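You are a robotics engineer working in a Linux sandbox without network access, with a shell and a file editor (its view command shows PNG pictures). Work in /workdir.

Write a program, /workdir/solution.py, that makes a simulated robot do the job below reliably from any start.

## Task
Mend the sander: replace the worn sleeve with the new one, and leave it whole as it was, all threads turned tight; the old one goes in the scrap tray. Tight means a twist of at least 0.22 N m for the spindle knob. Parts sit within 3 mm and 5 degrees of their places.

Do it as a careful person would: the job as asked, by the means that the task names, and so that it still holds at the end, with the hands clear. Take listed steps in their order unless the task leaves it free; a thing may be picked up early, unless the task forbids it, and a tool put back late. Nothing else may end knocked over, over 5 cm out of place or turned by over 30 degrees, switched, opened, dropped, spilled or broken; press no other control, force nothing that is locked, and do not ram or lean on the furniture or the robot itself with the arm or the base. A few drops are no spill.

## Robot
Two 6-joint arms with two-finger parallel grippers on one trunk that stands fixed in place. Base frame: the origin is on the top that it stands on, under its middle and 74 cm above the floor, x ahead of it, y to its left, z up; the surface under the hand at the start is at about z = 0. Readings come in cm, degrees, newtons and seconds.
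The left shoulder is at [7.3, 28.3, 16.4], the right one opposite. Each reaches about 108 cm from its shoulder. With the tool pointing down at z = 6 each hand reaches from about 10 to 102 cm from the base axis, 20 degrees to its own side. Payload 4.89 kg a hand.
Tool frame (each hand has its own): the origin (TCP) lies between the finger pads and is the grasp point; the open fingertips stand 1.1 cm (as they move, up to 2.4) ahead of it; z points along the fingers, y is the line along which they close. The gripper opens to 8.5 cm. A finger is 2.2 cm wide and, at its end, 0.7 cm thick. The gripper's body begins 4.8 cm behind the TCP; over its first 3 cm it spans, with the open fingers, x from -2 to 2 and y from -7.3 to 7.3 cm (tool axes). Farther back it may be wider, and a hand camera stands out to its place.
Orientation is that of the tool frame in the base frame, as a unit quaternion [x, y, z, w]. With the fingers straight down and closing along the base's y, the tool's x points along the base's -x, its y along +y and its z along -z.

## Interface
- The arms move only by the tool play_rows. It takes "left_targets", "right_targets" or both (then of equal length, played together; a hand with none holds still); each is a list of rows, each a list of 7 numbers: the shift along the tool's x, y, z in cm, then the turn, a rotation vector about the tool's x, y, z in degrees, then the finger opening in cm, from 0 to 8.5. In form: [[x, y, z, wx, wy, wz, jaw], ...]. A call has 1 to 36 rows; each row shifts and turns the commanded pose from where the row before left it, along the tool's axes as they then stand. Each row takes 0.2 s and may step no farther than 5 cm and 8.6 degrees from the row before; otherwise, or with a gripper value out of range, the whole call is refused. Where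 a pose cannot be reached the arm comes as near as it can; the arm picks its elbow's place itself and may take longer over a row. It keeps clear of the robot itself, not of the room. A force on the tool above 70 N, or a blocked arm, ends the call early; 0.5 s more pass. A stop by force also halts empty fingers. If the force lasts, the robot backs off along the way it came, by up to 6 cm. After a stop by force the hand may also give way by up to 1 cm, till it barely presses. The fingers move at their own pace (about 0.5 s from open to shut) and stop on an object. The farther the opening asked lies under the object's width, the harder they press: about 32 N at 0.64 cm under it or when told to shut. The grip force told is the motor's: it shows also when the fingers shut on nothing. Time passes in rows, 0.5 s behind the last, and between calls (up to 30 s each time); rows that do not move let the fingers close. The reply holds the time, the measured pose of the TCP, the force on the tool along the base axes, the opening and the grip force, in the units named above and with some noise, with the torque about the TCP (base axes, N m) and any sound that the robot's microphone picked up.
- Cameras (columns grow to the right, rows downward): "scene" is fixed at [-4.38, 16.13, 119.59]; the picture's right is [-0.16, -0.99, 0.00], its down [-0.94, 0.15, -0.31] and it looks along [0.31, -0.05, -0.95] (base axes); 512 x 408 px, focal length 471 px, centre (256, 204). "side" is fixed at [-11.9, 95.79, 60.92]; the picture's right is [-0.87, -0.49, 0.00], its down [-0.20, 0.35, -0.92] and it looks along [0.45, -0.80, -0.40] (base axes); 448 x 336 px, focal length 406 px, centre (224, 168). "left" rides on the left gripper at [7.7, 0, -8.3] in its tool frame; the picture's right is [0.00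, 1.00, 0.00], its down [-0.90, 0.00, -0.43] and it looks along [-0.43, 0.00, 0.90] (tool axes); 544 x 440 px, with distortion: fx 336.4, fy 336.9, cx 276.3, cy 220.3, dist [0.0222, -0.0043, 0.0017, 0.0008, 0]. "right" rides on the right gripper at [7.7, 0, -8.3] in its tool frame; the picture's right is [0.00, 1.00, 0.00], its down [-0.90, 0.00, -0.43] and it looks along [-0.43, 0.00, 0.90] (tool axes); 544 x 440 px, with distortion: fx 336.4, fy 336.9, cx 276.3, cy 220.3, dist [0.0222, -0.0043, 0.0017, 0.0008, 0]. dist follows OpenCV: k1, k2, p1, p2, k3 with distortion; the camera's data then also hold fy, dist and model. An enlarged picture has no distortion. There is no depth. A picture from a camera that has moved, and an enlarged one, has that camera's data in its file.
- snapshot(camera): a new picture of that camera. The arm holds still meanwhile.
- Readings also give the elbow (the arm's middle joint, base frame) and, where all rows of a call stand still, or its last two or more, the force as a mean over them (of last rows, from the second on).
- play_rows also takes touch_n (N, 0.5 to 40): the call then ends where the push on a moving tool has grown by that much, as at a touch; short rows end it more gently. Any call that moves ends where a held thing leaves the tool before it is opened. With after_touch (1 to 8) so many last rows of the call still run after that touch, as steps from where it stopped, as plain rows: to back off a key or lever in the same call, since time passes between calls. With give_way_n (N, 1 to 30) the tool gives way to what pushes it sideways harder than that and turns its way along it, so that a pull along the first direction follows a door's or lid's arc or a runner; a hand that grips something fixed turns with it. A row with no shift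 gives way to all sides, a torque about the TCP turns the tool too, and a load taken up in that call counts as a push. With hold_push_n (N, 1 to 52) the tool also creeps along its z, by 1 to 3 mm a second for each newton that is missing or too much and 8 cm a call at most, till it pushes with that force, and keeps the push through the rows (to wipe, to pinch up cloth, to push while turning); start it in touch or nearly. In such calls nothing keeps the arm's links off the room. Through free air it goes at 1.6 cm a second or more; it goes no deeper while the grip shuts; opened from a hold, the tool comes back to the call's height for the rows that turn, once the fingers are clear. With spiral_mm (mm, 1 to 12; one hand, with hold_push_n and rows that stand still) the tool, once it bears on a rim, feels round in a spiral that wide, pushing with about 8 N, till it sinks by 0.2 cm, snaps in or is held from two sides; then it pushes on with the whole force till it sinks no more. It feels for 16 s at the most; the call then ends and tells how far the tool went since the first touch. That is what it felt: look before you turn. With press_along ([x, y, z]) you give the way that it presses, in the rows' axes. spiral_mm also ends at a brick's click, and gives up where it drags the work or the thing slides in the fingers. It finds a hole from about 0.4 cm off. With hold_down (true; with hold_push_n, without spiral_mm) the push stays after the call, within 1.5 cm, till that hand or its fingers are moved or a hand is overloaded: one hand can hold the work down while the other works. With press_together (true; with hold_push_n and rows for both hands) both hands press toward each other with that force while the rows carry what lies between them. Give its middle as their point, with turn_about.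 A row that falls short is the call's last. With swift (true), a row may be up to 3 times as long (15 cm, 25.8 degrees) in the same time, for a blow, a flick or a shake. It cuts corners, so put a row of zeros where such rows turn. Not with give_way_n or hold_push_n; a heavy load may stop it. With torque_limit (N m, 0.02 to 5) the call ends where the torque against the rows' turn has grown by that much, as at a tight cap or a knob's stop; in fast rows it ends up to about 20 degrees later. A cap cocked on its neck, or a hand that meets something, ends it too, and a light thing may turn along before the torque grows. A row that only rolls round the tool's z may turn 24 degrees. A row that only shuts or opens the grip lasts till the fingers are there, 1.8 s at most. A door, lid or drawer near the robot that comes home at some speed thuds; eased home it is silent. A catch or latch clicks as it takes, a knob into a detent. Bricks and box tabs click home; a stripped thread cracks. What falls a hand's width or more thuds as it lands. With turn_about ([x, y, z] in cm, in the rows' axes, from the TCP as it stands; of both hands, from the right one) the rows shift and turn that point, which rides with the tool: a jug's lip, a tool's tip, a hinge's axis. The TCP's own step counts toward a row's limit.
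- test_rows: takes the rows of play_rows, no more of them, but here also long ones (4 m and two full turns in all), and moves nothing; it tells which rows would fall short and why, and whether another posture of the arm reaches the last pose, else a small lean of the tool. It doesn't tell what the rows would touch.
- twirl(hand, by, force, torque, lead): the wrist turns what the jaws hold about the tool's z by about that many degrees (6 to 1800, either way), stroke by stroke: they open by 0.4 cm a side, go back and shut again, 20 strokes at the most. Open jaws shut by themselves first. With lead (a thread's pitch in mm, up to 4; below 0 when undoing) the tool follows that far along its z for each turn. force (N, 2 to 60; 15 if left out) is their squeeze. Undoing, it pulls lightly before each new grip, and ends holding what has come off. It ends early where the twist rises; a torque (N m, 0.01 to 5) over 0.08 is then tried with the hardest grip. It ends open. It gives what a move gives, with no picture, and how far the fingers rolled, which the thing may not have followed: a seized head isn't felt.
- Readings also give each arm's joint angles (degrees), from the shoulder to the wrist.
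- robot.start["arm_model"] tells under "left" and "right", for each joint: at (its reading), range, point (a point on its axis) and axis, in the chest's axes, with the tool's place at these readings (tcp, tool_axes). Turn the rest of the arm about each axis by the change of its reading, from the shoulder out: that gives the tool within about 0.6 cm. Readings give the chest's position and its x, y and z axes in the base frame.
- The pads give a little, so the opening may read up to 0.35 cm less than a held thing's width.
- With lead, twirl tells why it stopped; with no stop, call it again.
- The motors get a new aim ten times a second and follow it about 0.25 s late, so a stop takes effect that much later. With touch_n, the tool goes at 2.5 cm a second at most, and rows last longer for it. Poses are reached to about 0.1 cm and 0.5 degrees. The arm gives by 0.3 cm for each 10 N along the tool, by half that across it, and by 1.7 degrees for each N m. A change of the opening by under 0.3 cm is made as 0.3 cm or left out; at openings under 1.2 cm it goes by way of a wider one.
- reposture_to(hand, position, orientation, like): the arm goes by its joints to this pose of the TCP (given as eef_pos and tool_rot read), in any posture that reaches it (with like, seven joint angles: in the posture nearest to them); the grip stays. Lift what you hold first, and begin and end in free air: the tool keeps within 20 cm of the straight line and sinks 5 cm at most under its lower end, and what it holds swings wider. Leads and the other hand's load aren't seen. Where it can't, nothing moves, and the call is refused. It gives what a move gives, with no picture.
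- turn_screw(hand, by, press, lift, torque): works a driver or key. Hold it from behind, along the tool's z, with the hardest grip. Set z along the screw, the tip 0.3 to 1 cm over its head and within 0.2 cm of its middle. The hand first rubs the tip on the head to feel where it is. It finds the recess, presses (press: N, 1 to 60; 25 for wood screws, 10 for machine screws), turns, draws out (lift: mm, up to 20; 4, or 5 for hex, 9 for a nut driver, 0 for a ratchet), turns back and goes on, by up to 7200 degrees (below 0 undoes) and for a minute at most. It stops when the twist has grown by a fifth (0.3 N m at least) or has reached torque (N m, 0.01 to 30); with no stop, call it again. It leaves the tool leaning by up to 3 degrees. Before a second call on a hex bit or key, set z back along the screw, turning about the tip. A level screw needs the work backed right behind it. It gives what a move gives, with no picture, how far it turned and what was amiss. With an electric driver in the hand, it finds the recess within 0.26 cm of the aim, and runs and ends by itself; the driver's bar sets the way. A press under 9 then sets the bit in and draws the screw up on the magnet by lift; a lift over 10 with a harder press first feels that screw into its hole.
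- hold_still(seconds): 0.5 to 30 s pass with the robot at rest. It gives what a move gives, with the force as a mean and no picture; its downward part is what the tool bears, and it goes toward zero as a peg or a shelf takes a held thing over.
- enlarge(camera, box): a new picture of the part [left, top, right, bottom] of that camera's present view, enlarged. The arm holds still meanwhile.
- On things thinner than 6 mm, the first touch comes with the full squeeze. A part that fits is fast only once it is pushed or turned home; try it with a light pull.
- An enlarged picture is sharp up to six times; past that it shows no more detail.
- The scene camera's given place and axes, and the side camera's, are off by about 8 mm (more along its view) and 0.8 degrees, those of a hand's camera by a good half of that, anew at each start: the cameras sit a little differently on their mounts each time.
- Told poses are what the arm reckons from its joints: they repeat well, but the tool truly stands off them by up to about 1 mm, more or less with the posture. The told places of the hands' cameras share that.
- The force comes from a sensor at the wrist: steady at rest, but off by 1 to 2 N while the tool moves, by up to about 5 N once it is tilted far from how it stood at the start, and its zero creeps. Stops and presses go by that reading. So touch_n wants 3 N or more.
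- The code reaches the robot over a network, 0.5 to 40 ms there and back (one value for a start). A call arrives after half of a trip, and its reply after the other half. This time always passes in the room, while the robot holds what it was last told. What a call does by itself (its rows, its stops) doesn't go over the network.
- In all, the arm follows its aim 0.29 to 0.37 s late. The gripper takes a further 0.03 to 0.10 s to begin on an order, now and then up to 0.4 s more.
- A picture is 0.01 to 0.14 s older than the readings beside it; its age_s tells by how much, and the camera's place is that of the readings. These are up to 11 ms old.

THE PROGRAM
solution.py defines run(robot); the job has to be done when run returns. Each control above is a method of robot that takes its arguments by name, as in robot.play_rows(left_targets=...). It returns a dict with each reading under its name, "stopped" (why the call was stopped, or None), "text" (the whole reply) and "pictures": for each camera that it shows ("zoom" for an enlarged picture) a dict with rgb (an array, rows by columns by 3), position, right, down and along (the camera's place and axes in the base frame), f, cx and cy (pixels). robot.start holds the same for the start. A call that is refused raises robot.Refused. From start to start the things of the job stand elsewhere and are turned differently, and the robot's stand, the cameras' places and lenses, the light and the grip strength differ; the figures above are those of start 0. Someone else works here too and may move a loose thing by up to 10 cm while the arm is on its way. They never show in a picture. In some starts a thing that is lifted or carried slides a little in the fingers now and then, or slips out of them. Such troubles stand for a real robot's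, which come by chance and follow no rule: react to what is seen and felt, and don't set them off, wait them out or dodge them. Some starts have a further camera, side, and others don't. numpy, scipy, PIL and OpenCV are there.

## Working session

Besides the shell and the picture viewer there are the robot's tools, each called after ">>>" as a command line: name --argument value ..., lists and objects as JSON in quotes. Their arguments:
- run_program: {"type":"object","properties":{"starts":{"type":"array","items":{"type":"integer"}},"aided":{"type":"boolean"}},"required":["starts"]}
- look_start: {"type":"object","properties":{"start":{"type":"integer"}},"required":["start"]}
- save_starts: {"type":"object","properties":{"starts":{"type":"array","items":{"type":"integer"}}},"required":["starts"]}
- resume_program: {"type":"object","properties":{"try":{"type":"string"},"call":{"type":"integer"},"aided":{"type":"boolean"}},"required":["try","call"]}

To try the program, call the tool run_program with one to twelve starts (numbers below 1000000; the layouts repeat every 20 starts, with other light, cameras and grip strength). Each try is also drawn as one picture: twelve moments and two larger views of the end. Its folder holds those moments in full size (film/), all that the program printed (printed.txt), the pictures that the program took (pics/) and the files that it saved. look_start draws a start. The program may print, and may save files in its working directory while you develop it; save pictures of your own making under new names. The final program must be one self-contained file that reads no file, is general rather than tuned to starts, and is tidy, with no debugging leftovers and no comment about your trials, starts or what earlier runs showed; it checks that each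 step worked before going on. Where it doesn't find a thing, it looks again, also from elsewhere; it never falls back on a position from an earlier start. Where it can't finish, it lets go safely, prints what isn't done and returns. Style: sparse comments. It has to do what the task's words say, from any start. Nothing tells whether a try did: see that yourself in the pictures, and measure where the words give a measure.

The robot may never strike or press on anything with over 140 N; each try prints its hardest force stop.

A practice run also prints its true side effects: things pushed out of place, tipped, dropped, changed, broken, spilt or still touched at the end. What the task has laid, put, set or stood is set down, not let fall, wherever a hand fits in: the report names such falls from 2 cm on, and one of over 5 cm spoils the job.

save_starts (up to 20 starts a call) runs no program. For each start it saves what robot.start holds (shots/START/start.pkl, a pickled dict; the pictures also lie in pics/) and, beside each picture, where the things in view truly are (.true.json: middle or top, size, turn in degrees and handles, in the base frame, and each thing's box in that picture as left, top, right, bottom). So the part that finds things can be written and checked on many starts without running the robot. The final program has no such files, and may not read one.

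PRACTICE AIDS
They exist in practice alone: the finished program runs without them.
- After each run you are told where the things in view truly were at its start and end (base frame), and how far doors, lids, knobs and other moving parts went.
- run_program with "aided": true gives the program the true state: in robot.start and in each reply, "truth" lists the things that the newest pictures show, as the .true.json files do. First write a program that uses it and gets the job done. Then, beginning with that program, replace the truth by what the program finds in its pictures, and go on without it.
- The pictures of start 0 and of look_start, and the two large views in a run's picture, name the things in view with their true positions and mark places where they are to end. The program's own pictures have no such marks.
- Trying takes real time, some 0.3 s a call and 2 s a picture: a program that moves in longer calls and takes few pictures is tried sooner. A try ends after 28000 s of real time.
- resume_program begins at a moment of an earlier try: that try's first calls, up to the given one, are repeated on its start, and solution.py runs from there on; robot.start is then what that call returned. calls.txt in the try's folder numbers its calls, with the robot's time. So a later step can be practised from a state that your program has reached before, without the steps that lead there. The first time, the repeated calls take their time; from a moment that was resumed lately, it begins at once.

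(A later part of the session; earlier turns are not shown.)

```bash
cd /workdir && cat src/30_vision*
```

```text
# ---------------------------------------------------------------- vision

BENCH_CHROMA = np.array([.22, .27])


def chroma(rgb):
    log = np.log(cv2.GaussianBlur(rgb, (0, 0), .7) + 4)
    return log[..., 0] - log[..., 1], log[..., 1] - log[..., 2]


def colour_cast(rgb):
    """The camera's cast, from the bench: the most deeply coloured of the large surfaces."""
    off = np.dstack(chroma(rgb[:len(rgb) * 3 // 5].astype(np.float32))).reshape(-1, 2) - BENCH_CHROMA
    cast = np.percentile(off[(off.sum(1) < .6) & (np.abs(off @ [1, -1]) < .25)], 88, axis=0)
    for _ in range(3):
        depth, tint = (off - cast) @ [1, 1], (off - cast) @ [1, -1]
        cast = np.median(off[(depth > -.2) & (depth < .3) & (np.abs(tint) < .1)], 0)
    return cast


def fingertip(opening):
    return 2.45 - 1.25 * (opening / 8.5) ** 2.4


def finger_blocks(opening):
    half, tip = opening / 2, fingertip(opening)
    pad = block([-1.2, 1.2], [half - .08, half + .85], [tip, tip - 4.1])
    link = np.r_[block([-1, 1], [half + .3, half + 1.5], [tip - .6]),
                 block([-1.5, 1.5], [half + .2, half + 2.3], [tip - 4.1]),
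                 block([-2.1, 2.1], [half * .8, 6.5], [-6])]
    return [b * [1, side, 1] for b in (pad, link) for side in (1, -1)]


def told_pose(picture):
    axes = np.c_[picture['right'], picture['down'], picture['along']]
    return Pose(picture['position'], Rotation.from_matrix(axes).as_matrix())


class View:
    """A hand camera's picture, with the camera's true mount and cast allowed for."""

    def __init__(self, picture, camera, tool, opening):
        self.camera, self.tool, self.mount = camera, tool, None
        self.told = told_pose(picture)
        self.f = float(picture['f'])
        self.centre = np.array([picture['cx'], picture['cy']]) - .5
        rgb = picture['rgb']
        if picture.get('dist') is not None:
            given, plain = (np.array([[self.f, 0, self.centre[0]], [0, fy, self.centre[1]], [0, 0, 1]])
                            for fy in (picture['fy'], self.f))
            maps = cv2.initUndistortRectifyMap(given, np.array(picture['dist'], float), None, plain,
                                               rgb.shape[1::-1], cv2.CV_32FC1)
            rgb = cv2.remap(rgb, *maps, cv2.INTER_CUBIC, borderMode=cv2.BORDER_REPLICATE)
        self.rgb = rgb.astype(np.float32)
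        self.size = np.array(rgb.shape[1::-1])
        x, y = chroma(self.rgb)
        x, y = x - float(camera.cast[0]), y - float(camera.cast[1])
        light = np.log(self.rgb.mean(2) + 8)
        grey = ramp(x + y, .27, .12)
        # Glare pales the guard, so the brighter a spot is, the less colour it needs to count as orange.
        vivid = ramp(x + y + .23 * np.log(self.rgb[..., 0] + 4), 1.73, 1.89)
        self.tones = {
            'light': light,
            'grey': grey,
            'any': np.log(self.rgb + 12),
            'orange': vivid * ramp(x, .12, .2) * ramp(x - y, .34, .2),
            'red': ramp(x - y, .1, .4) * ramp(x + y, .1, .3),
            'brass': light + .7 * ramp(y - x, .1, .5),
            'bench': (1 - grey) * (1 - vivid) * ramp(np.abs(y - x - .03), .18, .11),
        }
        self.clear = np.ones(light.shape, np.uint8)
        for points in finger_blocks(opening):
            self.paint(self.clear, tool(points), 0)

    @property
    def eye(self):
        if self.mount is not self.camera.mount:
            self.mount, self.placed = self.camera.mount, self.told @ self.camera.mount
        return self.placed

    def project(self, points):
        q = self.eye.inv(points)
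        return self.f * q[..., :2] / np.maximum(q[..., 2:], .5) + self.centre

    def on_level(self, pixel, z):
        ray = self.eye.R @ np.r_[(pixel - self.centre) / self.f, 1]
        return self.eye.p + ray * (z - self.eye.p[2]) / min(ray[2], -.05)

    def paint(self, image, points, value):
        hull = cv2.convexHull(np.clip(self.project(points) * 8, -1e5, 1e5).round().astype(np.int32))
        cv2.fillConvexPoly(image, hull, value, shift=3)

    def without(self, points):
        """The same view, blind where these points' hull lies."""
        view = copy.copy(self)
        view.clear = self.clear.copy()
        view.paint(view.clear, points, 0)
        return view

    def within(self, points):
        view = self.without(points)
        view.clear ^= self.clear
        return view

    def sees(self, pixels, margin=2):
        inside = ((pixels >= margin) & (pixels < self.size - 1 - margin)).all(-1)
        u, v = np.moveaxis(np.clip(pixels, 0, self.size - 1).round().astype(int), -1, 0)
        return inside & (self.clear[v, u] > 0)

    def sample(self, image, pixels):
        return cv2.remap(image, pixels.astype(np.float32), None, cv2.INTER_LINEAR,
                         borderMode=cv2.BORDER_REPLICATE)


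class Camera:
    def __init__(self, rgb):
        self.mount, self.cast = Pose(), colour_cast(rgb)


def along_loop(view, pose, loop):
    """Points a few pixels apart on a closed convex edge, with their outward normals in the picture."""
    pixels = view.project(pose(loop))
    sides = np.roll(pixels, -1, 0) - pixels
    lengths = np.minimum(norm(sides), 900) + 1e-6
    ends = np.cumsum(lengths)
    s = (np.arange(max(12, int(ends[-1] / 4))) + .5)
    s *= ends[-1] / len(s)
    i = np.searchsorted(ends, s)
    points = loop[i] + (np.roll(loop, -1, 0) - loop)[i] * (1 - (ends[i] - s) / lengths[i])[:, None]
    normals = sides[i] @ [[0, -1], [1, 0]] / (norm(sides[i])[:, None] + 1e-9)
    return points, normals * np.sign(np.sum(pixels[:, 0] * sides[:, 1] - pixels[:, 1] * sides[:, 0]))


def expected_edges(view, shape, pose):
    eye = pose.inv(view.eye.p)
    edges = []
    for solid in shape.solids:
        hull = cv2.convexHull(view.project(pose(solid.points)).astype(np.float32), returnPoints=False)
        edges.append((solid.points[hull[:, 0]], shape.tone, 1, True))
    for mark in shape.marks:
        if abs(eye[2] - mark.points[0, 2]) > .3 * norm(eye - mark.points[0]):
            edges.append((mark.points, mark.tone, mark.sign, False))
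    for index, (loop, tone, sign, outline) in enumerate(edges):
        if len(loop) < 3:
            continue
        points, normals = along_loop(view, pose, loop)
        keep = view.sees(view.project(pose(points)))
        for other, solid in enumerate(shape.hiders):
            keep &= ~solid.crossed(points, eye, outline, grazing=outline and other < index)
        if keep.any():
            yield pose(points[keep]), normals[keep], tone, sign


def edge_count(views, shape, pose):
    return sum(len(points) for view in views for points, *_ in expected_edges(view, shape, pose))


def find_edges(view, points, normals, tone, sign, reach):
    """For each point, how far along its normal the edge lies (pixels), and how clear it is."""
    steps = np.arange(-reach - 3, reach + 3.1, .5)
    pixels = view.project(points)[:, None] + steps[:, None] * normals[:, None]
    level = view.sample(view.tones[tone], pixels)
    step = (level[:, :-8] + level[:, 2:-6] - level[:, 6:-2] - level[:, 8:]) / 2
    step = (norm(step) / 2 if step.ndim == 3 else step * sign) * view.sees(pixels[:, 4:-4], 0)
    rows = np.arange(len(points))
    score = step
    if reach <= 3:
        colour = view.sample(view.rgb, pixels)
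        score = norm(colour[:, 3:-5] - colour[:, 5:-3]) * (step > .25 * step.max(1, keepdims=True))
    best = 2 + np.argmax((score * np.exp(-.5 * (steps[4:-4] / reach) ** 2))[:, 2:-2], 1)
    a, b, c = (score[rows, best + k] for k in (-1, 0, 1))
    shift = np.clip((c - a) / np.maximum(2 * (2 * b - a - c), 1e-6), -.5, .5)
    strength = np.max([step[rows, best + k] for k in (-2, 0, 2)], 0)
    return steps[best + 4] + .5 * shift, ramp(strength, .04, .25)


def fit(views, shapes, pose, slack, reaches=(12, 8, 5, 3, 2, 2), axes=np.eye(3), mount_slack=(0,) * 6):
    """Move the shapes till their edges lie on those in the views; also the camera, given mount_slack.

    slack: the likely error of the pose along and about the axes. Gives the pose and the share of edges met.
    """
    spread = np.r_[slack, mount_slack] * np.tile(np.repeat([1, np.pi / 180], 3), 2)
    x, support = np.zeros(12), 0.
    camera = views[0].camera
    for reach in reaches:
        found = []
        for view, shape in itertools.product(views, shapes):
            eye = view.eye
            for points, normals, tone, sign in expected_edges(view, shape, pose):
                off, weight = find_edges(view, points, normals, tone, sign, reach)
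                q = eye.inv(points)
                g = np.c_[normals, -np.sum(normals * q[:, :2], 1) / q[:, 2]] * view.f / q[:, 2:]
                world = g @ eye.R.T
                found.append(np.c_[world @ axes, np.cross(points - pose.p, world) @ axes,
                                   -g, -np.cross(q, g), off, weight])
        found = np.concatenate(found) if found else np.zeros((0, 14))
        if len(found) < 10:
            return pose, 0.
        J, off, weight = found[:, :12] * spread, found[:, 12], found[:, 13]
        d = np.zeros(12)
        for scale in np.geomspace(reach, max(.4, reach / 8), 6):
            w = weight / (1 + ((off - J @ d) / scale) ** 2) ** 2 / (9 * scale ** 2)
            d = np.linalg.solve(J.T * w @ J + np.eye(12), J.T @ (w * off) - x)
        support = np.mean(weight * (np.abs(off - J @ d) < 1.2))
        x, d = x + d, d * spread
        pose = Pose(pose.p + axes @ d[:3], turned(axes @ d[3:6]) @ pose.R)
        camera.mount = camera.mount @ Pose(d[6:9], turned(d[9:]))
    return pose, support


def resting(shape, R, xy, level):
    """The pose in which the shape, turned by R, has its middle over xy and rests on that level."""
    return Pose(at(xy - (R @ shape.middle)[:2], level - (shape.points @ R[2]).min()), R)


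def drawn(view, shape, pose):
    image = np.zeros_like(view.clear)
    for points in shape.blob:
        view.paint(image, pose(points), 1)
    for loop in shape.holes:
        a, b, c = pose(loop[:3])
        if np.cross(b - a, c - b) @ (view.eye.p - a) > 0:
            view.paint(image, pose(loop), 0)
    return image


def centroid(image):
    m = cv2.moments(image, True)
    return np.array([m['m10'], m['m01']]) / max(m['m00'], 1), m['m00']


def match_blob(view, shape, blob, R, level):
    """Lay the resting shape over a patch of its tone; gives the overlap and the pose."""
    centre, area = centroid(blob)
    height = resting(shape, R, np.zeros(2), level)(shape.middle)[2]
    aim = centre
    for _ in range(3):
        pose = resting(shape, R, view.on_level(aim, height)[:2], level)
        whole = drawn(view, shape, pose)
        image = whole & view.clear
        middle, size = centroid(image)
        if not .25 * area < size < 4 * area:
            return 0, pose
        aim = aim + centre - middle
    shared = cv2.countNonZero(image & blob)
    return shared / (area + size - shared) * min(1, 1.5 * size / cv2.countNonZero(whole)), pose


def by_colour(view, shape, turns, level):
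    """Poses at which the shape may rest on that level, with their overlap; a few for each patch of its tone."""
    mask = (view.tones[shape.tone] > .5).astype(np.uint8) & view.clear
    mask = cv2.morphologyEx(mask, cv2.MORPH_CLOSE, np.ones((3, 3), np.uint8))
    mask = cv2.morphologyEx(mask, cv2.MORPH_OPEN, cv2.getStructuringElement(cv2.MORPH_ELLIPSE, (5, 5)))
    count, labels, stats, centres = cv2.connectedComponentsWithStats(mask)
    found = []
    for k in range(1, count):
        span = shape.size * view.f / view.eye.inv(view.on_level(centres[k], level + 2))[2]
        if not max(50, .03 * span ** 2) < stats[k, cv2.CC_STAT_AREA] < 2 * span ** 2:
            continue
        blob = (labels == k).astype(np.uint8)
        matches = sorted((match_blob(view, shape, blob, R, level) for R in turns), key=lambda m: -m[0])
        found += [m for m in matches[:4] if m[0] > max(.35, matches[0][0] - .12)]
    return found


def edge_field(view, blur):
    """The picture's edges as vectors at twice their normal's angle, each edge of about the same weight."""
    level = cv2.GaussianBlur(view.tones['any'], (0, 0), 1)
    gx, gy = (cv2.Sobel(level, -1, *way, scale=1 / 8) for way in ((1, 0), (0, 1)))
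    field = np.dstack([(gx * gx - gy * gy).mean(2), (2 * gx * gy).mean(2)])
    size = norm(field)
    field *= (ramp(np.sqrt(size), .012, .05) * view.clear / (size + 1e-9))[..., None]
    return cv2.GaussianBlur(field, (0, 0), blur)


def by_edges(view, shape, turns, level):
    """Poses at which the shape, resting on that level, would explain edges in the picture, with a score."""
    centre = view.on_level(view.centre * [1, .7], level)
    scale = view.f / view.eye.inv(centre)[2]
    field = edge_field(view, .15 * scale)
    steps = np.arange(-44, 44, .4)
    shifts = block(steps, steps, [0])
    pixels = view.project(centre + shifts + shape.middle[2] * UP)
    busy = cv2.blur(norm(field), (int(5 * scale),) * 2)
    near = (view.sample(busy, pixels.reshape(len(steps), -1, 2)).ravel() > .1) & view.sees(pixels)
    shifts = shifts[near & (norm(centre + shifts - view.eye.p) < 1.6 * (view.eye.p[2] - level))][:30000]
    plain = copy.copy(view)
    plain.clear = np.ones_like(view.clear)
    found = []
    for R in turns if len(shifts) else ():
        pose = resting(shape, R, centre[:2], level)
        points, normals = (np.concatenate(group) for group in list(zip(*expected_edges(plain, shape, pose)))[:2])
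        some = slice(None, None, 1 + len(points) // 40)
        u, v = normals[some].T
        met = view.sample(field, view.project(points[some] + shifts[:, None]))
        score = (met[..., 0] @ (u * u - v * v) + met[..., 1] @ (2 * u * v)) / len(u)
        for _ in range(3):
            best = shifts[score.argmax()]
            found.append((score.max(), pose.moved(best)))
            score[norm(shifts - best) < 2] = -1
    return [(score, pose) for score, pose in found if score > .2]
```

```bash
cd /workdir && cat src/40_arm* src/45_bench*
```

```text
# ---------------------------------------------------------------- arms

WIDE_OPEN = 8.5
MAX_TWIST = 166
MIN_PITCH, MAX_PITCH = -42, 76


class Setback(Exception):
    """A step went wrong and may be tried again."""


class Lost(Setback):
    """The part is not where it was thought to be."""


class Failed(Exception):
    """The job can't be finished."""


def tool_pose(p, yaw, pitch=0):
    """Fingers down at pitch 0; a positive pitch lifts the camera's side."""
    return Pose(p, rot('z', yaw) @ rot('y', pitch) @ np.diag([-1., 1., -1.]))


class Arm:
    def __init__(self, robot, hand, readings):
        self.robot, self.hand, self.readings = robot, hand, readings
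        model = robot.start['arm_model'][hand]
        self.base = np.array(model['point'][0][:2], float)
        plane = rot('z', model['at'][0] * model['axis'][0][2])
        self.wrist_offset = (np.array(model['tcp'][:2]) - self.base) @ plane[:2, 1]
        self.camera = Camera(robot.start['pictures'][hand]['rgb'])
        self.jaw, self.stops = WIDE_OPEN, 0
        self.held = self.grip = self.sander = None

    def read(self, name):
        return np.array(self.readings[f'{self.hand}_{name}'], float)

    @property
    def pose(self):
        return Pose(self.read('eef_pos'), Rotation.from_quat(self.read('tool_rot')).as_matrix())

    def heading(self, p):
        d = p[:2] - self.base
        return np.degrees(np.arctan2(d[1], d[0]) - np.arcsin(np.clip(self.wrist_offset / norm(d), -1, 1)))

    def twist(self, pose):
        """How far the last joint stands from the middle of its range."""
        return wrap(pose.yaw - self.heading(pose.p))

    def outside(self, p):
        """How far a point lies outside the area in which the arm's links stay over the bench."""
        distance = norm(p[:2] - self.base)
        return max(0, 3 - p[0], 15 - distance, distance - 78)

    def turn(self, start, goal):
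        return self.heading(goal.p) + self.twist(goal) - self.heading(start.p) - self.twist(start)

    def play(self, rows, **limits):
        """Gives why the move stopped early, or None."""
        for i in range(0, len(rows), 36):
            batch = [[float(v) for v in row] for row in rows[i:i + 36]]
            self.readings.update(self.robot.play_rows(**{f'{self.hand}_targets': batch}, **limits))
            stopped = self.readings['stopped']
            if stopped and 'left the tool' in stopped:
                raise Lost('it slipped out of the fingers')
            if stopped:
                return stopped
        return None

    def way(self, start, goal, step, angle):
        """Poses from start to goal, so far apart at most, with the wrist turning inside its range."""
        turn, shift = self.turn(start, goal), goal.p - start.p
        lean = Rotation.from_matrix((rot('z', turn) @ start.R).T @ goal.R).as_rotvec()
        n = int(max(1, np.ceil(norm(shift) / step), np.ceil(np.hypot(turn, np.degrees(norm(lean))) / angle)))
        return [Pose(start.p + shift * t, rot('z', turn * t) @ start.R @ turned(lean * t))
                for t in np.linspace(0, 1, n + 1)]

    def rows(self, poses, step, angle=8):
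        legs = (self.way(*leg, step, angle) for leg in itertools.pairwise((self.pose, *poses)))
        steps = (a.inv @ b for leg in legs for a, b in itertools.pairwise(leg))
        return [[*step.p, *Rotation.from_matrix(step.R).as_rotvec(degrees=True), self.jaw] for step in steps]

    def can(self, *poses):
        if any(abs(self.twist(pose)) > MAX_TWIST + 4 for pose in poses):
            return False
        rows = [[float(v) for v in row] for row in self.rows(poses, 30, 45)]
        try:
            return 'fall short' not in self.robot.test_rows(**{f'{self.hand}_targets': rows})['text']
        except self.robot.Refused:
            return False

    def error(self, goal):
        pose = self.pose
        return norm(pose.p - goal.p) + 8 * Rotation.from_matrix(pose.R.T @ goal.R).magnitude()

    def go(self, goal, step=4., fine=False, via=()):
        if self.held:
            step = min(step, 3.)
        for k in range(4):
            if self.error(goal) < (.1 if fine else .7 if k else .3):
                return
            stopped = self.play(self.rows([goal] if k else [*via, goal], step))
            if stopped:
                self.stops += 1
                raise (Setback if self.stops < 3 else Failed)(f'the {self.hand} arm was stopped: {stopped}')
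        if self.error(goal) > .7:
            raise Setback(f'the {self.hand} arm fell short')

    def feel(self, shift, force, step=.4):
        """Move in a straight line till something resists twice at one place; tells whether it did."""
        goal, way = self.pose.p + shift, shift / norm(shift)
        for touches in range(6):
            before = self.pose.p
            left = (goal - before) @ way
            n = int(np.ceil(left / step))
            if left < .05 or not self.play([[*(way @ self.pose.R * left / n), 0, 0, 0, self.jaw]] * n, touch_n=force):
                return False
            if touches and (self.pose.p - before) @ way < .1:
                break
        return True

    def roll(self, angle, rise=0., pace=23.5, **limits):
        n = int(np.ceil(abs(angle) / pace))
        return self.play([[0, 0, -rise / n, 0, 0, -angle / n, self.jaw]] * n, **limits)

    def set_jaw(self, opening):
        if opening != self.jaw:
            self.jaw = opening
            self.play([[0, 0, 0, 0, 0, 0, opening]])

    def grips(self, width):
        return max(width - .5, self.jaw + .1) < self.read('opening') < width + .45

    def back_off(self, distance=5):
        self.go(self.pose @ Pose(-distance * UP), step=1.5)

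    def let_go(self, opening):
        self.held = self.grip = None
        self.set_jaw(opening)

    def look(self, zoom_on=None):
        """A picture from the hand, enlarged about a point if one is given."""
        if zoom_on is None:
            picture = self.robot.snapshot(camera=self.hand)['pictures'][self.hand]
        else:
            start = self.robot.start
            first = start['pictures'][self.hand]
            then = Pose(start[f'{self.hand}_eef_pos'], Rotation.from_quat(start[f'{self.hand}_tool_rot']).as_matrix())
            q = (self.pose @ then.inv @ told_pose(first) @ self.camera.mount).inv(zoom_on)
            half = np.array([100, 81])
            middle = np.clip(first['f'] * q[:2] / q[2] + [first['cx'], first['cy']],
                             half, first['rgb'].shape[1::-1] - half).round()
            box = [int(v) for v in (*(middle - half), *(middle + half))]
            picture = self.robot.enlarge(camera=self.hand, box=box)['pictures']['zoom']
        return View(picture, self.camera, self.pose, self.read('opening'))

    def discs(self, pose, opening):
        """Fingertips, hand, line of sight and wrist at that pose as level discs: x, y, lowest z, radius."""
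        half = opening / 2
        sides = [(half + .4, fingertip(opening), 1.1), (half + 1.4, -1, 1.5), (5.2, -3.5, 2.2)]
        hand = np.array([[0, side * y, z, r] for y, z, r in sides for side in (1, -1)]
                        + [[0, 0, -4.8, 2.2], [4.5, 0, -4, 1.2], [7.7, 0, -7, 2.7], [0, 0, -9, 4], [0, 0, -18, 5.5]])
        sag = hand[:, 3:] * norm(pose.R[:2, 2]) * UP
        wrist = pose([0, 0, -24])
        outward, across, _ = rot('z', self.heading(wrist)).T
        link = np.cross(across, pose.R[:, 2])
        joint = wrist + 10 * link / norm(link)
        beside = joint - self.wrist_offset * across
        arm = np.array([wrist, joint, beside, beside + 8 * (UP - outward)]) - 5.5 * UP
        return np.r_[np.c_[pose(hand[:, :3]) - sag, hand[:, 3]], np.c_[arm, np.full(4, 6)]]

    def loaded(self, pose):
        """The discs, with one more for the held part."""
        if not self.held:
            return self.discs(pose, self.jaw)
        points = (pose @ self.grip)(self.held.whole.points)
        middle = (points.min(0) + points.max(0))[:2] / 2
        load = [*middle, points[:, 2].min(), norm(points[:, :2] - middle).max()]
        return np.r_[self.discs(pose, self.held.hold.width), [load]]


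# ---------------------------------------------------------------- parts and bench

ALL_YAWS = range(-180, 180, 15)

# The point of a part that comes between the pads, how far ahead of the TCP, and the part's width there.
# The fingers close along the axis that the part has tipped over, or at a skew to it just to get it into the open.
Hold = namedtuple('Hold', 'point ahead width skew', defaults=[0])


def farthest(discs):
    return (discs[2:, 0] + discs[2:, 3]).max()


class Part:
    """entry: how far above its seat it is free; grasp: its hold from above; rests: holds for each way to lie.

    shape is what shows of it from above, whole what shows from any side, likeness the share of edges that proves it.
    """

    def __init__(self, name, shape, seat, entry, grasp, rests, whole=None, likeness=.62, spins=(0,),
                 is_round=True, is_tube=False):
        self.name, self.shape, self.whole, self.likeness = name, shape, whole or shape, likeness
        self.seat, self.entry, self.grasp, self.rests = seat, entry, grasp, rests
        self.is_round, self.is_tube, self.small = is_round, is_tube, shape.size < 8
        self.turns = [rot('z', yaw) @ rot(axis, tilt) @ rot('z', spin) for axis, tilt in rests for spin in spins
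                      for yaw in ([0] if is_round and tilt % 180 == 0 else ALL_YAWS)]
        self.pose, self.hold, self.seated, self.lost_at, self.tried = None, grasp, False, None, []

    def middle(self, pose=None):
        return (pose or self.pose)(self.shape.middle)

    @property
    def askew(self):
        return self.hold is not self.grasp

    @property
    def leans(self):
        return 10 < self.pose.tilt % 90 < 80

    @property
    def seen(self):
        return self.whole if self.askew else self.shape

    @property
    def opened(self):
        return min(self.hold.width + 2.1 + abs(self.hold.skew) / 15 * self.is_tube, WIDE_OPEN)

    def holds(self):
        askew = self.rests[max(self.rests, key=lambda rest: rot(*rest)[2] @ self.pose.R[2])]
        return [self.grasp] if self.seated else [self.grasp, *askew] if self.pose.tilt < 12 else askew

    def grasps(self, level):
        """Poses of the tool for the present hold."""
        pose, hold = self.pose, self.hold
        if 12 < pose.tilt < 168:
            yaws = np.degrees(np.arctan2(pose.R[1, 2], pose.R[0, 2])) + hold.skew + np.array([0, 180])
        else:
            yaws = ALL_YAWS if self.is_round else [pose.yaw + 180, pose.yaw][:1 + self.askew]
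        if not self.askew:
            return [tool_pose(pose(hold.point), yaw) for yaw in yaws]
        tools, half = [], self.opened / 2 + .4
        fingers = block((-.7, .7), (-half, half), np.arange(fingertip(self.opened) - .4, -5, -.7))
        for yaw, pitch in itertools.product(yaws, range(MIN_PITCH, MAX_PITCH - 10, 6)):
            tool = tool_pose(pose(hold.point), yaw, pitch) @ Pose(-hold.ahead * UP)
            tips = tool(block((-1.1, 1.1), [0], [fingertip(hold.width)]))
            tool = tool.moved(max(0, level + .25 - tips[:, 2].min()) * UP)
            x, y, z = (tool.inv @ pose)(self.whole.points).T
            clear_of_palm = np.where(np.abs(x) < 2.6, z - .5 * np.abs(y) > -4.4, z > -6).all()
            if clear_of_palm and not self.whole.touches((pose.inv @ tool)(fingers), .5):
                tools.append(tool)
        return tools

    def upright_pitch(self, grip):
        """The tool's pitch at which the part would stand."""
        period = 180 if self.is_tube else 360
        lowest = (MIN_PITCH + MAX_PITCH - period) / 2
        return (grip.inv.pitch - lowest) % period + lowest

    def awkwardness(self, tool):
        """Grows with the hand's lean, with the lean needed to stand the part up, and with like tries before."""
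        repeats = sum(norm(tool.p - other.p) < 1.5 and np.trace(tool.R.T @ other.R) > 2.5 for other in self.tried)
        cost = 4 * repeats + (tool.pitch / 40) ** 2
        if self.hold.skew or not self.askew:
            return cost
        upright = self.upright_pitch(tool.inv @ self.pose)
        reached = np.clip(upright, MIN_PITCH + 4, MAX_PITCH - 6)
        return cost + abs(upright - reached) / 2 + (reached / 60) ** 2

    def attitudes(self, tool, grip):
        """Ways to set the held part down, from upright to how it lies now; only a small part may topple."""
        if not self.askew:
            return [np.eye(3)]
        upright, hinge = self.upright_pitch(grip), rot('z', grip.inv.yaw)[:, 1]
        pitches = [] if self.hold.skew else np.arange(upright, tool.pitch, np.copysign(3, tool.pitch - upright))
        return [turned(np.radians(pitch - grip.inv.pitch) * hinge) for pitch in pitches
                if MIN_PITCH <= pitch <= MAX_PITCH and (self.small or abs(pitch - upright) < 10)] + [(tool @ grip).R]


class Bench:
    """What stands on the bench, in cells of 1 cm."""

    CORNER, CELLS, TALL = np.array([-10, -90]), (110, 180), 28.
    DEPTH = 44.

    def __init__(self, parts, bases):
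        self.parts, self.sander, self.tray = parts, None, None
        self.bases = [cylinder(7, 0, 12) + at(base, 0) for base in bases]
        self.xy = np.stack(np.meshgrid(*map(np.arange, self.CELLS), indexing='ij'), -1) + self.CORNER
        self.times_shown, self.times_bare = np.zeros((2, *self.CELLS))
        self.explained = np.any([norm(self.xy - base) < 21 for base in bases], 0)
        self.taken = np.zeros(self.CELLS, bool)

    @property
    def free(self):
        return self.times_bare > .4 * self.times_shown

    @property
    def back(self):
        """The x that nothing may pass, as a wall stands behind the sander."""
        return self.sander.p[0] + self.DEPTH if self.sander else np.inf

    def unblocked(self, view, level, skip=None):
        """The view without the parts and the bits of the sander that may hide a loose thing on that level."""
        for part in self.parts:
            for points in (part.pose(solid.points) for solid in part.whole.hiders if part.pose and part is not skip):
                if points[:, 2].max() > level + 1:
                    view = view.without(points)
        view = view.without(self.sander(cylinder(2.3, TABLE_TOP, SPINDLE_TIP)))
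        return view.without(self.sander(TABLE.points * [1.03, 1.03, 1])) if level < TABLE_TOP else view

    def note(self, view):
        view, light = self.unblocked(view, 0), view.tones['light']
        around = cv2.medianBlur((40 * light.clip(0, 6)).astype(np.uint8), 25) / 40
        plain = view.tones['bench'] * (light > around - .3)
        shown, bare = np.ones((2, *self.CELLS), bool)
        for shift in itertools.product((-.33, 0, .33), repeat=2):
            points = np.dstack([self.xy + shift, np.full(self.CELLS, .35)])
            pixels = view.project(points)
            shown &= view.sees(pixels) & (norm(points - view.eye.p) < 1.6 * view.eye.p[2])
            bare &= view.sample(plain, pixels) > .5
        self.times_shown += shown
        self.times_bare += shown & bare

    def avoid(self, p):
        self.times_shown[norm(self.xy - p[:2]) < 3] = np.inf

    def under(self, points, margin):
        hull = ConvexHull(points[:, :2]).equations
        return (self.xy @ hull[:, :2].T + hull[:, 2]).max(-1) < margin

    def explain(self, points):
        """Put what the pictures show round these points down to a known thing."""
        self.explained |= self.under(points, 2.5) & ~self.taken

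    def settle(self):
        """The tall things seen so far stay where they are, even if a part comes to lie against them."""
        self.taken = (self.heights() == self.TALL) & (self.times_shown > 1)

    def things(self):
        yield from self.bases
        if self.sander:
            yield self.sander(TABLE.blob[0] + .2 * UP)
            yield self.sander(cylinder(1.9, 0, SPINDLE_TIP))
            yield self.sander(block((5.8, 6.7), (-2.7, 2.7), [13]))
        if self.tray:
            yield self.tray(TRAY_RIM)

    def heights(self, skip=None):
        """Unknown things count as tall, unless they are as thin as a cable."""
        heights = np.where(self.free, 0, 1.5)
        unknown = ~self.free & ~self.explained
        if self.sander:
            unknown &= ~self.under(self.sander(TABLE.blob[0]), 4.5)
        if self.tray:
            unknown &= ~self.under(self.tray(TRAY_RIM), 3)
        heights[cv2.morphologyEx(unknown.astype(np.uint8), cv2.MORPH_OPEN, np.ones((5, 5), np.uint8)) > 0] = self.TALL
        standing = [part.pose(part.whole.points) for part in self.parts if part.pose and part is not skip]
        for points in [*self.things(), *standing]:
            heights = np.maximum(heights, self.under(points, .5) * points[:, 2].max())
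        return heights

    def gaps(self, heights, discs):
        """Level distances from each disc to the things round it, and how high those stand above the disc."""
        near = (heights > 0) & (norm(self.xy - discs[:, :2].mean(0)) < 42)
        return norm(self.xy[near] - discs[:, None, :2]) - discs[:, 3:], heights[near] - discs[:, 2:3]

    def crowding(self, heights, discs):
        """How closely things stand round the discs; infinite if more than the fingertips might touch."""
        if discs[:2, 2].min() < -.5 or discs[2:, 2].min() < .8 or farthest(discs) > self.back:
            return np.inf
        gap, above = self.gaps(heights, discs)
        if ((gap < 0) & (above > 0))[2:].any():
            return np.inf
        return np.sum(np.where(above > -.3, np.maximum(3 - gap, 0), 0).max(1, initial=0) ** 2)

    def lift_needed(self, heights, discs):
        """How far the discs must rise to pass over what is near, and over a sleeve that someone may have moved."""
        gap, above = self.gaps(heights, discs)
        return 2 + (above - 4 * np.maximum(gap - 1.5, 0) ** 2).max(initial=7 - discs[:, 2].min())

    def level(self, p):
        if self.sander:
            x, y, _ = self.sander.inv(p)
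            if TABLE_X[0] < x < TABLE_X[1] and TABLE_Y[0] < y < TABLE_Y[1]:
                return TABLE_TOP
        return .4 if self.in_tray(p) else 0.

    def clearance(self, part, pose):
        return pose(part.whole.points)[:, 2].min() - self.level(part.middle(pose))

    def in_tray(self, p):
        return self.tray is not None and bool((np.abs(self.tray.inv(p)[:2]) < TRAY_RIM[2, :2] - 1).all())

    def astride_tray(self, discs, part):
        """Tells whether the tray's wall would come between a finger and the part."""
        return any(tip[2] < TRAY_RIM[0, 2] and self.in_tray(tip) != self.in_tray(part.middle()) for tip in discs[:2, :3])

    def includes(self, p):
        """Tells whether a point lies on the bench and off the robot."""
        near = norm(self.xy - p[:2]) < 14
        on_robot = norm(p[:2]) < 10 or any(norm(base.mean(0)[:2] - p[:2]) < 11 for base in self.bases)
        return 3 < p[0] < self.back and not on_robot and self.free[near].sum() > .2 * near.sum()
```

```bash
cd /workdir && sed -n 1,330p src/50_job*
```

```text
# ---------------------------------------------------------------- the job

PITCH = .125
TIGHT = .36
NUDGES = [(0, 0), (0, 0), (.13, 0), (-.13, 0), (0, .13), (0, -.13), (.2, .2), (-.2, -.2), (.2, -.2), (-.2, .2)]


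def make_parts():
    def along(x, y, ahead, width):
        return [Hold((x, y, z), ahead, width) for z in (7.5, 10.5, 4)]

    tab, tab_across = Hold((2.2, 0, 14.8), 1, 1.75), Hold((2.2, 0, 14.9), .6, 4.15)
    guard = Part('guard', GUARD, TABLE_TOP, 2.3, Hold((2.2, 0, 15.8), 0, 1.75), is_round=False, rests={
        ('y', 0): [tab],
        ('y', 103): [*along(1.8, 0, .6, 7.15), tab, Hold((.9, 0, 14.2), 1.5, 2.7, 90)],
        ('y', -78): [*along(3, 0, .6, 7.15), tab, Hold((6.3, 0, .4), 1.5, .8, 90)],
        ('x', 90): [*along(2.4, 2.7, .8, 3.95), tab_across, Hold((6.3, 1.8, .4), 1.5, .8, 90)],
        ('x', -90): [*along(2.4, -2.7, .8, 3.95), tab_across, Hold((6.3, -1.8, .4), 1.5, .8, 90)]})
    head = [Hold((0, 0, 1.3 if skew else 1.8), 1.5, 3.35, skew) for skew in (0, 90, 30, -30, 60, -60)]
    knob = Part('knob', KNOB_TOP, KNOB_SEAT, 2.3, Hold((0, 0, 3.2), 0, 3.35),
                {('y', tilt): head for tilt in (0, 62, 90, 180)}, whole=KNOB, likeness=.52, spins=(0, 20, 40))
    disc = [Hold((0, 0, .15), 1.25, 4.6, skew) for skew in (0, 30, -30, 60, -60, 90)]
    washer = Part('washer', WASHER_TOP, WASHER_SEAT, 3.7, Hold((0, 0, 2.9), 0, 2.35), whole=WASHER, likeness=.42, rests={
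        ('y', 0): [Hold((0, 0, 1.5), 1.9, 2.35)], ('y', 30): disc, ('y', 150): disc, ('y', 180): disc})
    tube = [Hold((0, 0, z), .8, 4.25, skew) for skew in (0, 30, -30) for z in (3.8, 1.8, 5.8)]
    tube.append(Hold((0, 0, 3.8), .8, 7.6, 90))
    sleeves = (Part(name, shape, SLEEVE_SEAT, 8, Hold((0, 0, 7.8), 0, 4.25),
                    {('y', tilt): tube for tilt in (0, 48, 68, 90)}, is_tube=True)
               for name, shape in (('worn sleeve', WORN_SLEEVE), ('new sleeve', NEW_SLEEVE)))
    return [guard, knob, washer, *sleeves]


class Job:
    def __init__(self, robot):
        readings = dict(robot.start)
        self.arms = [Arm(robot, hand, readings) for hand in ('right', 'left')]
        self.active = None
        self.parts = self.guard, self.knob, self.washer, self.worn, self.new = make_parts()
        self.bench = Bench(self.parts, [arm.base for arm in self.arms])

    # ---- moving about

    def route(self, arm, goal, *then):
        """Poses that lead over what stands between here and the goal; none if the arm can't go there and on."""
        heights, start = self.bench.heights(skip=arm.held), arm.pose
        way = arm.way(start.at_height(0), goal.at_height(0), 1.5, 8)
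        passed = [arm.loaded(pose) for pose in way]
        strays = [max(arm.outside(pose.p), farthest(discs) - self.bench.back) for pose, discs in zip(way, passed)]
        if strays[-1] > 0 or max(strays) > strays[0] + .5:
            return []
        clear = [self.bench.lift_needed(heights, discs) for discs in passed]
        ends = np.maximum([start.p[2], goal.p[2]], max(clear))
        routes = [[start.at_height(first), goal.at_height(last)]
                  for first, last in (max(ends) + np.zeros(2), ends, max(ends) + np.full(2, 10))]
        low = np.minimum(np.maximum.accumulate(clear), np.maximum.accumulate(clear[::-1])[::-1])
        # A load is carried low, where a fall does least harm.
        routes.insert(0 if arm.held else len(routes), [pose.at_height(z) for pose, z in zip(way, low)])
        return next((route for route in routes if arm.can(*route[:-1:4], route[-1], goal, *then)), [])

    def travel(self, arm, goal):
        route = self.route(arm, goal)
        if route:
            arm.go(route[0])
            arm.go(route[-1], via=route[1:-1])
            arm.go(goal)
        return bool(route)

    def reach(self, arm, goal):
        if not self.travel(arm, goal):
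            raise Setback(f'the {arm.hand} arm has no way there')

    def park(self, arm):
        place = at(arm.base * [1, 1.05] + [32, 0], 48)
        if norm(arm.pose.p - place) > 3:
            self.reach(arm, tool_pose(place, arm.heading(place) + np.clip(arm.twist(arm.pose), -90, 90)))

    def use(self, arm):
        """Make this the working arm: the other one stands aside."""
        if self.active is not arm:
            self.park(next(other for other in self.arms if other is not arm))
            self.active = arm
        if arm.sander:
            self.set_sander(arm.sander)
        elif self.bench.sander:
            self.study_sander(arm)

    def roomiest(self, arm, poses, part, most=np.inf, cost=lambda pose: 0):
        """Of these poses of the tool, a reachable one with room round the hand and little to turn."""
        heights = self.bench.heights(skip=part)
        now = arm.twist(arm.pose)
        ranked = []
        for pose in poses:
            crowding, twist = self.bench.crowding(heights, arm.discs(pose, part.opened)), arm.twist(pose)
            if abs(twist) < MAX_TWIST - 8 and crowding < most:
                ranked.append((crowding + cost(pose) + abs(twist - now) / 400 + abs(twist) / 600, pose))
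        for _, pose in sorted(ranked, key=lambda entry: entry[0])[:12]:
            if self.route(arm, pose.moved(3 * UP) if arm.held else pose @ Pose(-5 * UP), pose):
                return pose
        return None

    # ---- looking for things

    def glance(self, arm):
        view = arm.look()
        if arm.held:
            return view.without((arm.pose @ arm.grip)(arm.held.whole.points))
        if arm.sander:
            self.bench.note(view)
        return view

    def views_of(self, arm, point, height):
        """Views of a point from a few sides."""
        now = np.clip(arm.twist(arm.pose), -70, 70)
        for twist in (0, 90, -90):
            yaw = arm.heading(point) + wrap(now + twist)
            back = rot('z', yaw)[:, 0] * (.3 * (height + 8.3) - 7.7)
            pose = tool_pose(np.minimum(point + height * UP - back, [self.bench.back - 13, np.inf, np.inf]), yaw)
            lift = self.bench.lift_needed(self.bench.heights(skip=arm.held), arm.loaded(pose))
            if self.travel(arm, pose.moved(max(lift, 0) * UP)):
                yield self.glance(arm)

    def lookouts(self, arm):
        side = np.sign(arm.base[1])
        for x, y, yaw in ((30, 2, 0), (34, 28, 0), (34, 26, -140), (48, 12, -90), (46, 40, 90), (50, 0, -170)):
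            if self.travel(arm, tool_pose([x, side * y, 48], side * yaw)):
                yield self.glance(arm)

    def searching(self, near):
        """Views about a point, then of the whole bench, from either arm."""
        arms = sorted(self.arms, key=lambda arm: arm is not self.active)
        for arm in arms:
            self.use(arm)
            if arm.held:
                yield self.glance(arm)
            if near is not None:
                yield from self.views_of(arm, at(near, self.bench.level(near) + 4), 34)
            yield from self.lookouts(arm)
            if arm.held:
                return

    def sightings(self, view, shape, turns):
        """Poses at which a loose thing of this shape may lie, with their scores, the likeliest first."""
        bench, found = self.bench, []
        finder = by_edges if shape.tone == 'any' else by_colour
        for level in (0, TABLE_TOP):
            shown = bench.unblocked(view, level)
            if level and shape.tone == 'red':
                shown = shown.without(bench.sander(RING.blob[0]))
            for score, pose in finder(shown, shape, turns, level):
                middle = pose(shape.middle)
                if abs(bench.level(middle) - level) < 1 and (level or bench.includes(middle)):
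                    found.append((score, pose))
        return sorted(found, key=lambda entry: -entry[0])

    def close_views(self, part, point):
        arm = self.active
        for view in itertools.islice(self.views_of(arm, point, 11 + part.whole.size), 2):
            yield view, arm.look(zoom_on=point) if part.small else view

    def examine(self, part, point):
        """Look closely at a point; tells whether the part lies there."""
        pictures, starts, span = [], [], part.whole.size / 2 + 2.5
        for view, close in self.close_views(part, point):
            pictures.append(close)
            around = view.within(point + block(*[(2 - 2 * span, 2 * span - 2)] * 3))
            poses = [pose for _, pose in self.sightings(around, part.whole, part.turns)
                     if norm(part.middle(pose) - point) < span]
            for tilt in {round(pose.tilt) for pose in poses}:
                starts += [pose for pose in poses if round(pose.tilt) == tilt][:3]
        views = [self.bench.unblocked(view, self.bench.level(point)) for view in pictures]
        fits = [fit(views, [part.whole], pose, (.5, .5, .3, 6, 6, 10), (20, 12, 8, 5, 3, 2, 2)) for pose in starts]
        fits = [(pose, support) for pose, support in fits if -.35 < self.bench.clearance(part, pose) < 1.1
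                and edge_count(views, part.whole, pose) > .25 * edge_count(pictures, part.whole, pose)]
        pose, support = max(fits, key=lambda entry: entry[1], default=(None, 0))
        if support > part.likeness:
            part.pose = pose
            self.bench.explain(pose(part.whole.points))
        return part.pose is not None

    def on_spindle(self, part):
        """Tells whether the part sits on its seat or on the way there."""
        seat = self.bench.sander.moved(part.seat * UP)
        views = [close for _, close in self.close_views(part, part.middle(seat))]
        starts = [seat.moved(height * UP) for height in np.arange(0, part.entry + 1, .6) if views]
        fits = [fit([self.spindle_hidden(view, part, pose) for view in views], [part.shape], pose,
                    (.2, .2, .4, 3, 3, 3)) for pose in starts]
        pose, support = max(fits, key=lambda entry: entry[1], default=(None, 0))
        if support > (.6 if part.is_tube else .5) and norm((pose.p - seat.p)[:2]) < .8:
            part.pose, part.seated = pose, True
        return part.seated

    def locate(self, part, near, views=()):
        """Tells whether the part was found: at the point, else round it, else anywhere on the bench."""
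        bench, ruled_out = self.bench, []
        if near is not None:
            from_seat = norm(near[:2] - bench.sander(part.shape.middle)[:2])
            if (from_seat < 2.5 and self.on_spindle(part)
                    or self.examine(part, at(near, bench.level(near) + part.shape.middle[2]))
                    or 2.5 <= from_seat < 15 and self.on_spindle(part)):
                return True
        for view in itertools.chain(views, self.searching(near)):
            spots = [part.middle(pose) for _, pose in self.sightings(view, part.whole, part.turns)]
            for _ in range(2):
                spots = [spot for spot in spots
                         if all(arm is not self.active or norm(spot - other) > 3 for arm, other in ruled_out)]
                if spots:
                    if self.examine(part, spots[0]):
                        return True
                    ruled_out.append((self.active, spots[0]))
        return False

    def search(self, part, near, views=()):
        part.pose, part.seated = None, False
        if not self.locate(part, near, views):
            raise Failed(f'the {part.name} is nowhere to be seen')

    def find_tray(self, views=()):
        near = self.bench.tray.p if self.bench.tray else None
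        for view in itertools.chain(views, self.searching(near)):
            for overlap, pose in self.sightings(view, TRAY, [rot('z', yaw) for yaw in range(0, 180, 15)]):
                pose, support = fit([self.bench.unblocked(view, 0)], [TRAY], pose, (1, 1, .15, 1.5, 1.5, 10))
                if overlap > .82 and support > .6 and pose.p[2] < 1:
                    self.bench.tray = pose
                    self.bench.explain(pose(TRAY_RIM))
                    return
        raise Failed('the scrap tray is nowhere to be seen')

    def find_sander(self):
        for arm in self.arms:
            self.use(arm)
            for view in self.lookouts(arm):
                for overlap, pose in by_colour(view, GUARD, [rot('z', yaw) for yaw in ALL_YAWS], TABLE_TOP):
                    pose, support = fit([view], [GUARD], pose, (1, 1, .5, 1, 1, 10))
                    if overlap > .75 and support > .6:
                        self.bench.sander = sander = Pose(at(pose.p, 0), rot('z', pose.yaw))
                        for part in (self.guard, self.knob, self.washer, self.worn):
                            part.pose, part.seated = sander.moved(part.seat * UP), True
                        return [view, *self.study_sander(arm)]
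        raise Failed('the sander is nowhere to be seen')

    def set_sander(self, pose):
        for part in self.parts:
            if part.seated:
                part.pose = pose @ self.bench.sander.inv @ part.pose
        self.bench.sander = pose

    def study_sander(self, arm):
        """Look from all round; that fixes both the spindle's place and the camera's true mount."""
        top = next((part for part in self.parts if part.seated), None)
        shapes = [TABLE] + ([] if top is self.guard else [RING])
        if top and top is not self.washer:
            shapes.append(top.shape.raised(top.seat))
        sander, views, close = self.bench.sander, [], []
        way = -1 if arm.twist(arm.pose) > 0 else 1
        for height in (36 if top is self.guard else 29, 42):
            for twist, extra in ((-150, 0), (-50, 4), (50, 0), (150, 4)):
                place = at(sander([2 if top is self.guard else 0, 0, 0]), height + extra)
                if self.travel(arm, tool_pose(place, arm.heading(place) + way * twist)):
                    views.append(self.glance(arm))
                    if top is self.knob:
                        close.append(arm.look(zoom_on=sander([0, 0, 21])))
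            way = -way
            if len(views) < 3:
                continue
            loose = dict(slack=(1, 1, 0, 0, 0, 2), mount_slack=(.5, .5, .7, .6, .6, .6))
            pose, support = fit(views, shapes, sander, reaches=(24, 16, 12, 8, 5, 3), **loose)
            pose, support = fit(views + close, shapes, pose, reaches=(5, 3, 2, 2), **loose)
            if support > .55:
                arm.sander = pose
                self.set_sander(pose)
                for view in views:
                    self.bench.note(view)
                return views
        raise Failed('the sander could not be measured')

    def confirm(self, arm, part, close=False):
        """Measure the part again where it should be; tells whether it is there."""
        view = arm.look(part.middle() if close and part.small else None)
        view = self.bench.unblocked(view, self.bench.level(part.middle()), skip=part)
        for shape in (part.seen, part.whole):
            pose, support = fit([view], [shape], part.pose, (.5, .5, .1, 1, 1, 4))
            if support > (.35 if part.askew else .47):
                part.pose = pose
                return True
        return False

    def spindle_hidden(self, view, part, pose):
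        """The view without what shows of the spindle above a part that sits on it."""
        top, sander = pose(part.shape.points)[:, 2].max(), self.bench.sander
        if top < SPINDLE_TIP and norm((pose.p - sander.p)[:2]) < 1:
            return view.without(sander(cylinder(.6, top, SPINDLE_TIP)))
        return view

    def inspect(self, arm):
        """Measure how the held part sits in the fingers; gives its pose."""
        part, tool = arm.held, arm.pose
        if not arm.grips(part.hold.width):
            raise Lost('the fingers are empty')
        best, best_support = tool @ arm.grip, .27
        expected = best
        view = self.spindle_hidden(arm.look(part.middle(expected) if part.small else None), part, expected)
        for slide in np.array([0, 1, -1, 2, -2, 3, 4, 5, 6, -3]) * (.2 if part.small else .4):
            pose, support = fit([view], [part.seen], expected.moved(-slide * UP), (.3, .1, .5, 1, 3, 2), axes=tool.R)
            if support > best_support + .08:
                best, best_support = pose, support
            if support > .62:
                break
        arm.grip, part.pose = tool.inv @ best, best
        return best

    # ---- taking and putting

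    def close_on(self, arm, part):
        arm.set_jaw(part.hold.width - .25 if part.is_tube else 0)
        if part.small and part.hold.skew:
            part.hold = part.hold._replace(width=max(arm.read('opening'), 1.5))
        if not arm.grips(part.hold.width):
            raise Lost('it did not come between the fingers')
        arm.held, arm.grip = part, arm.pose.inv @ part.pose
        self.inspect(arm)

    def take(self, arm, part, tool):
        arm.set_jaw(part.opened)
        self.reach(arm, tool @ Pose(-5 * UP))
        if not part.seated:
            before = part.pose
            if not self.confirm(arm, part):
                raise Lost('it has moved')
```

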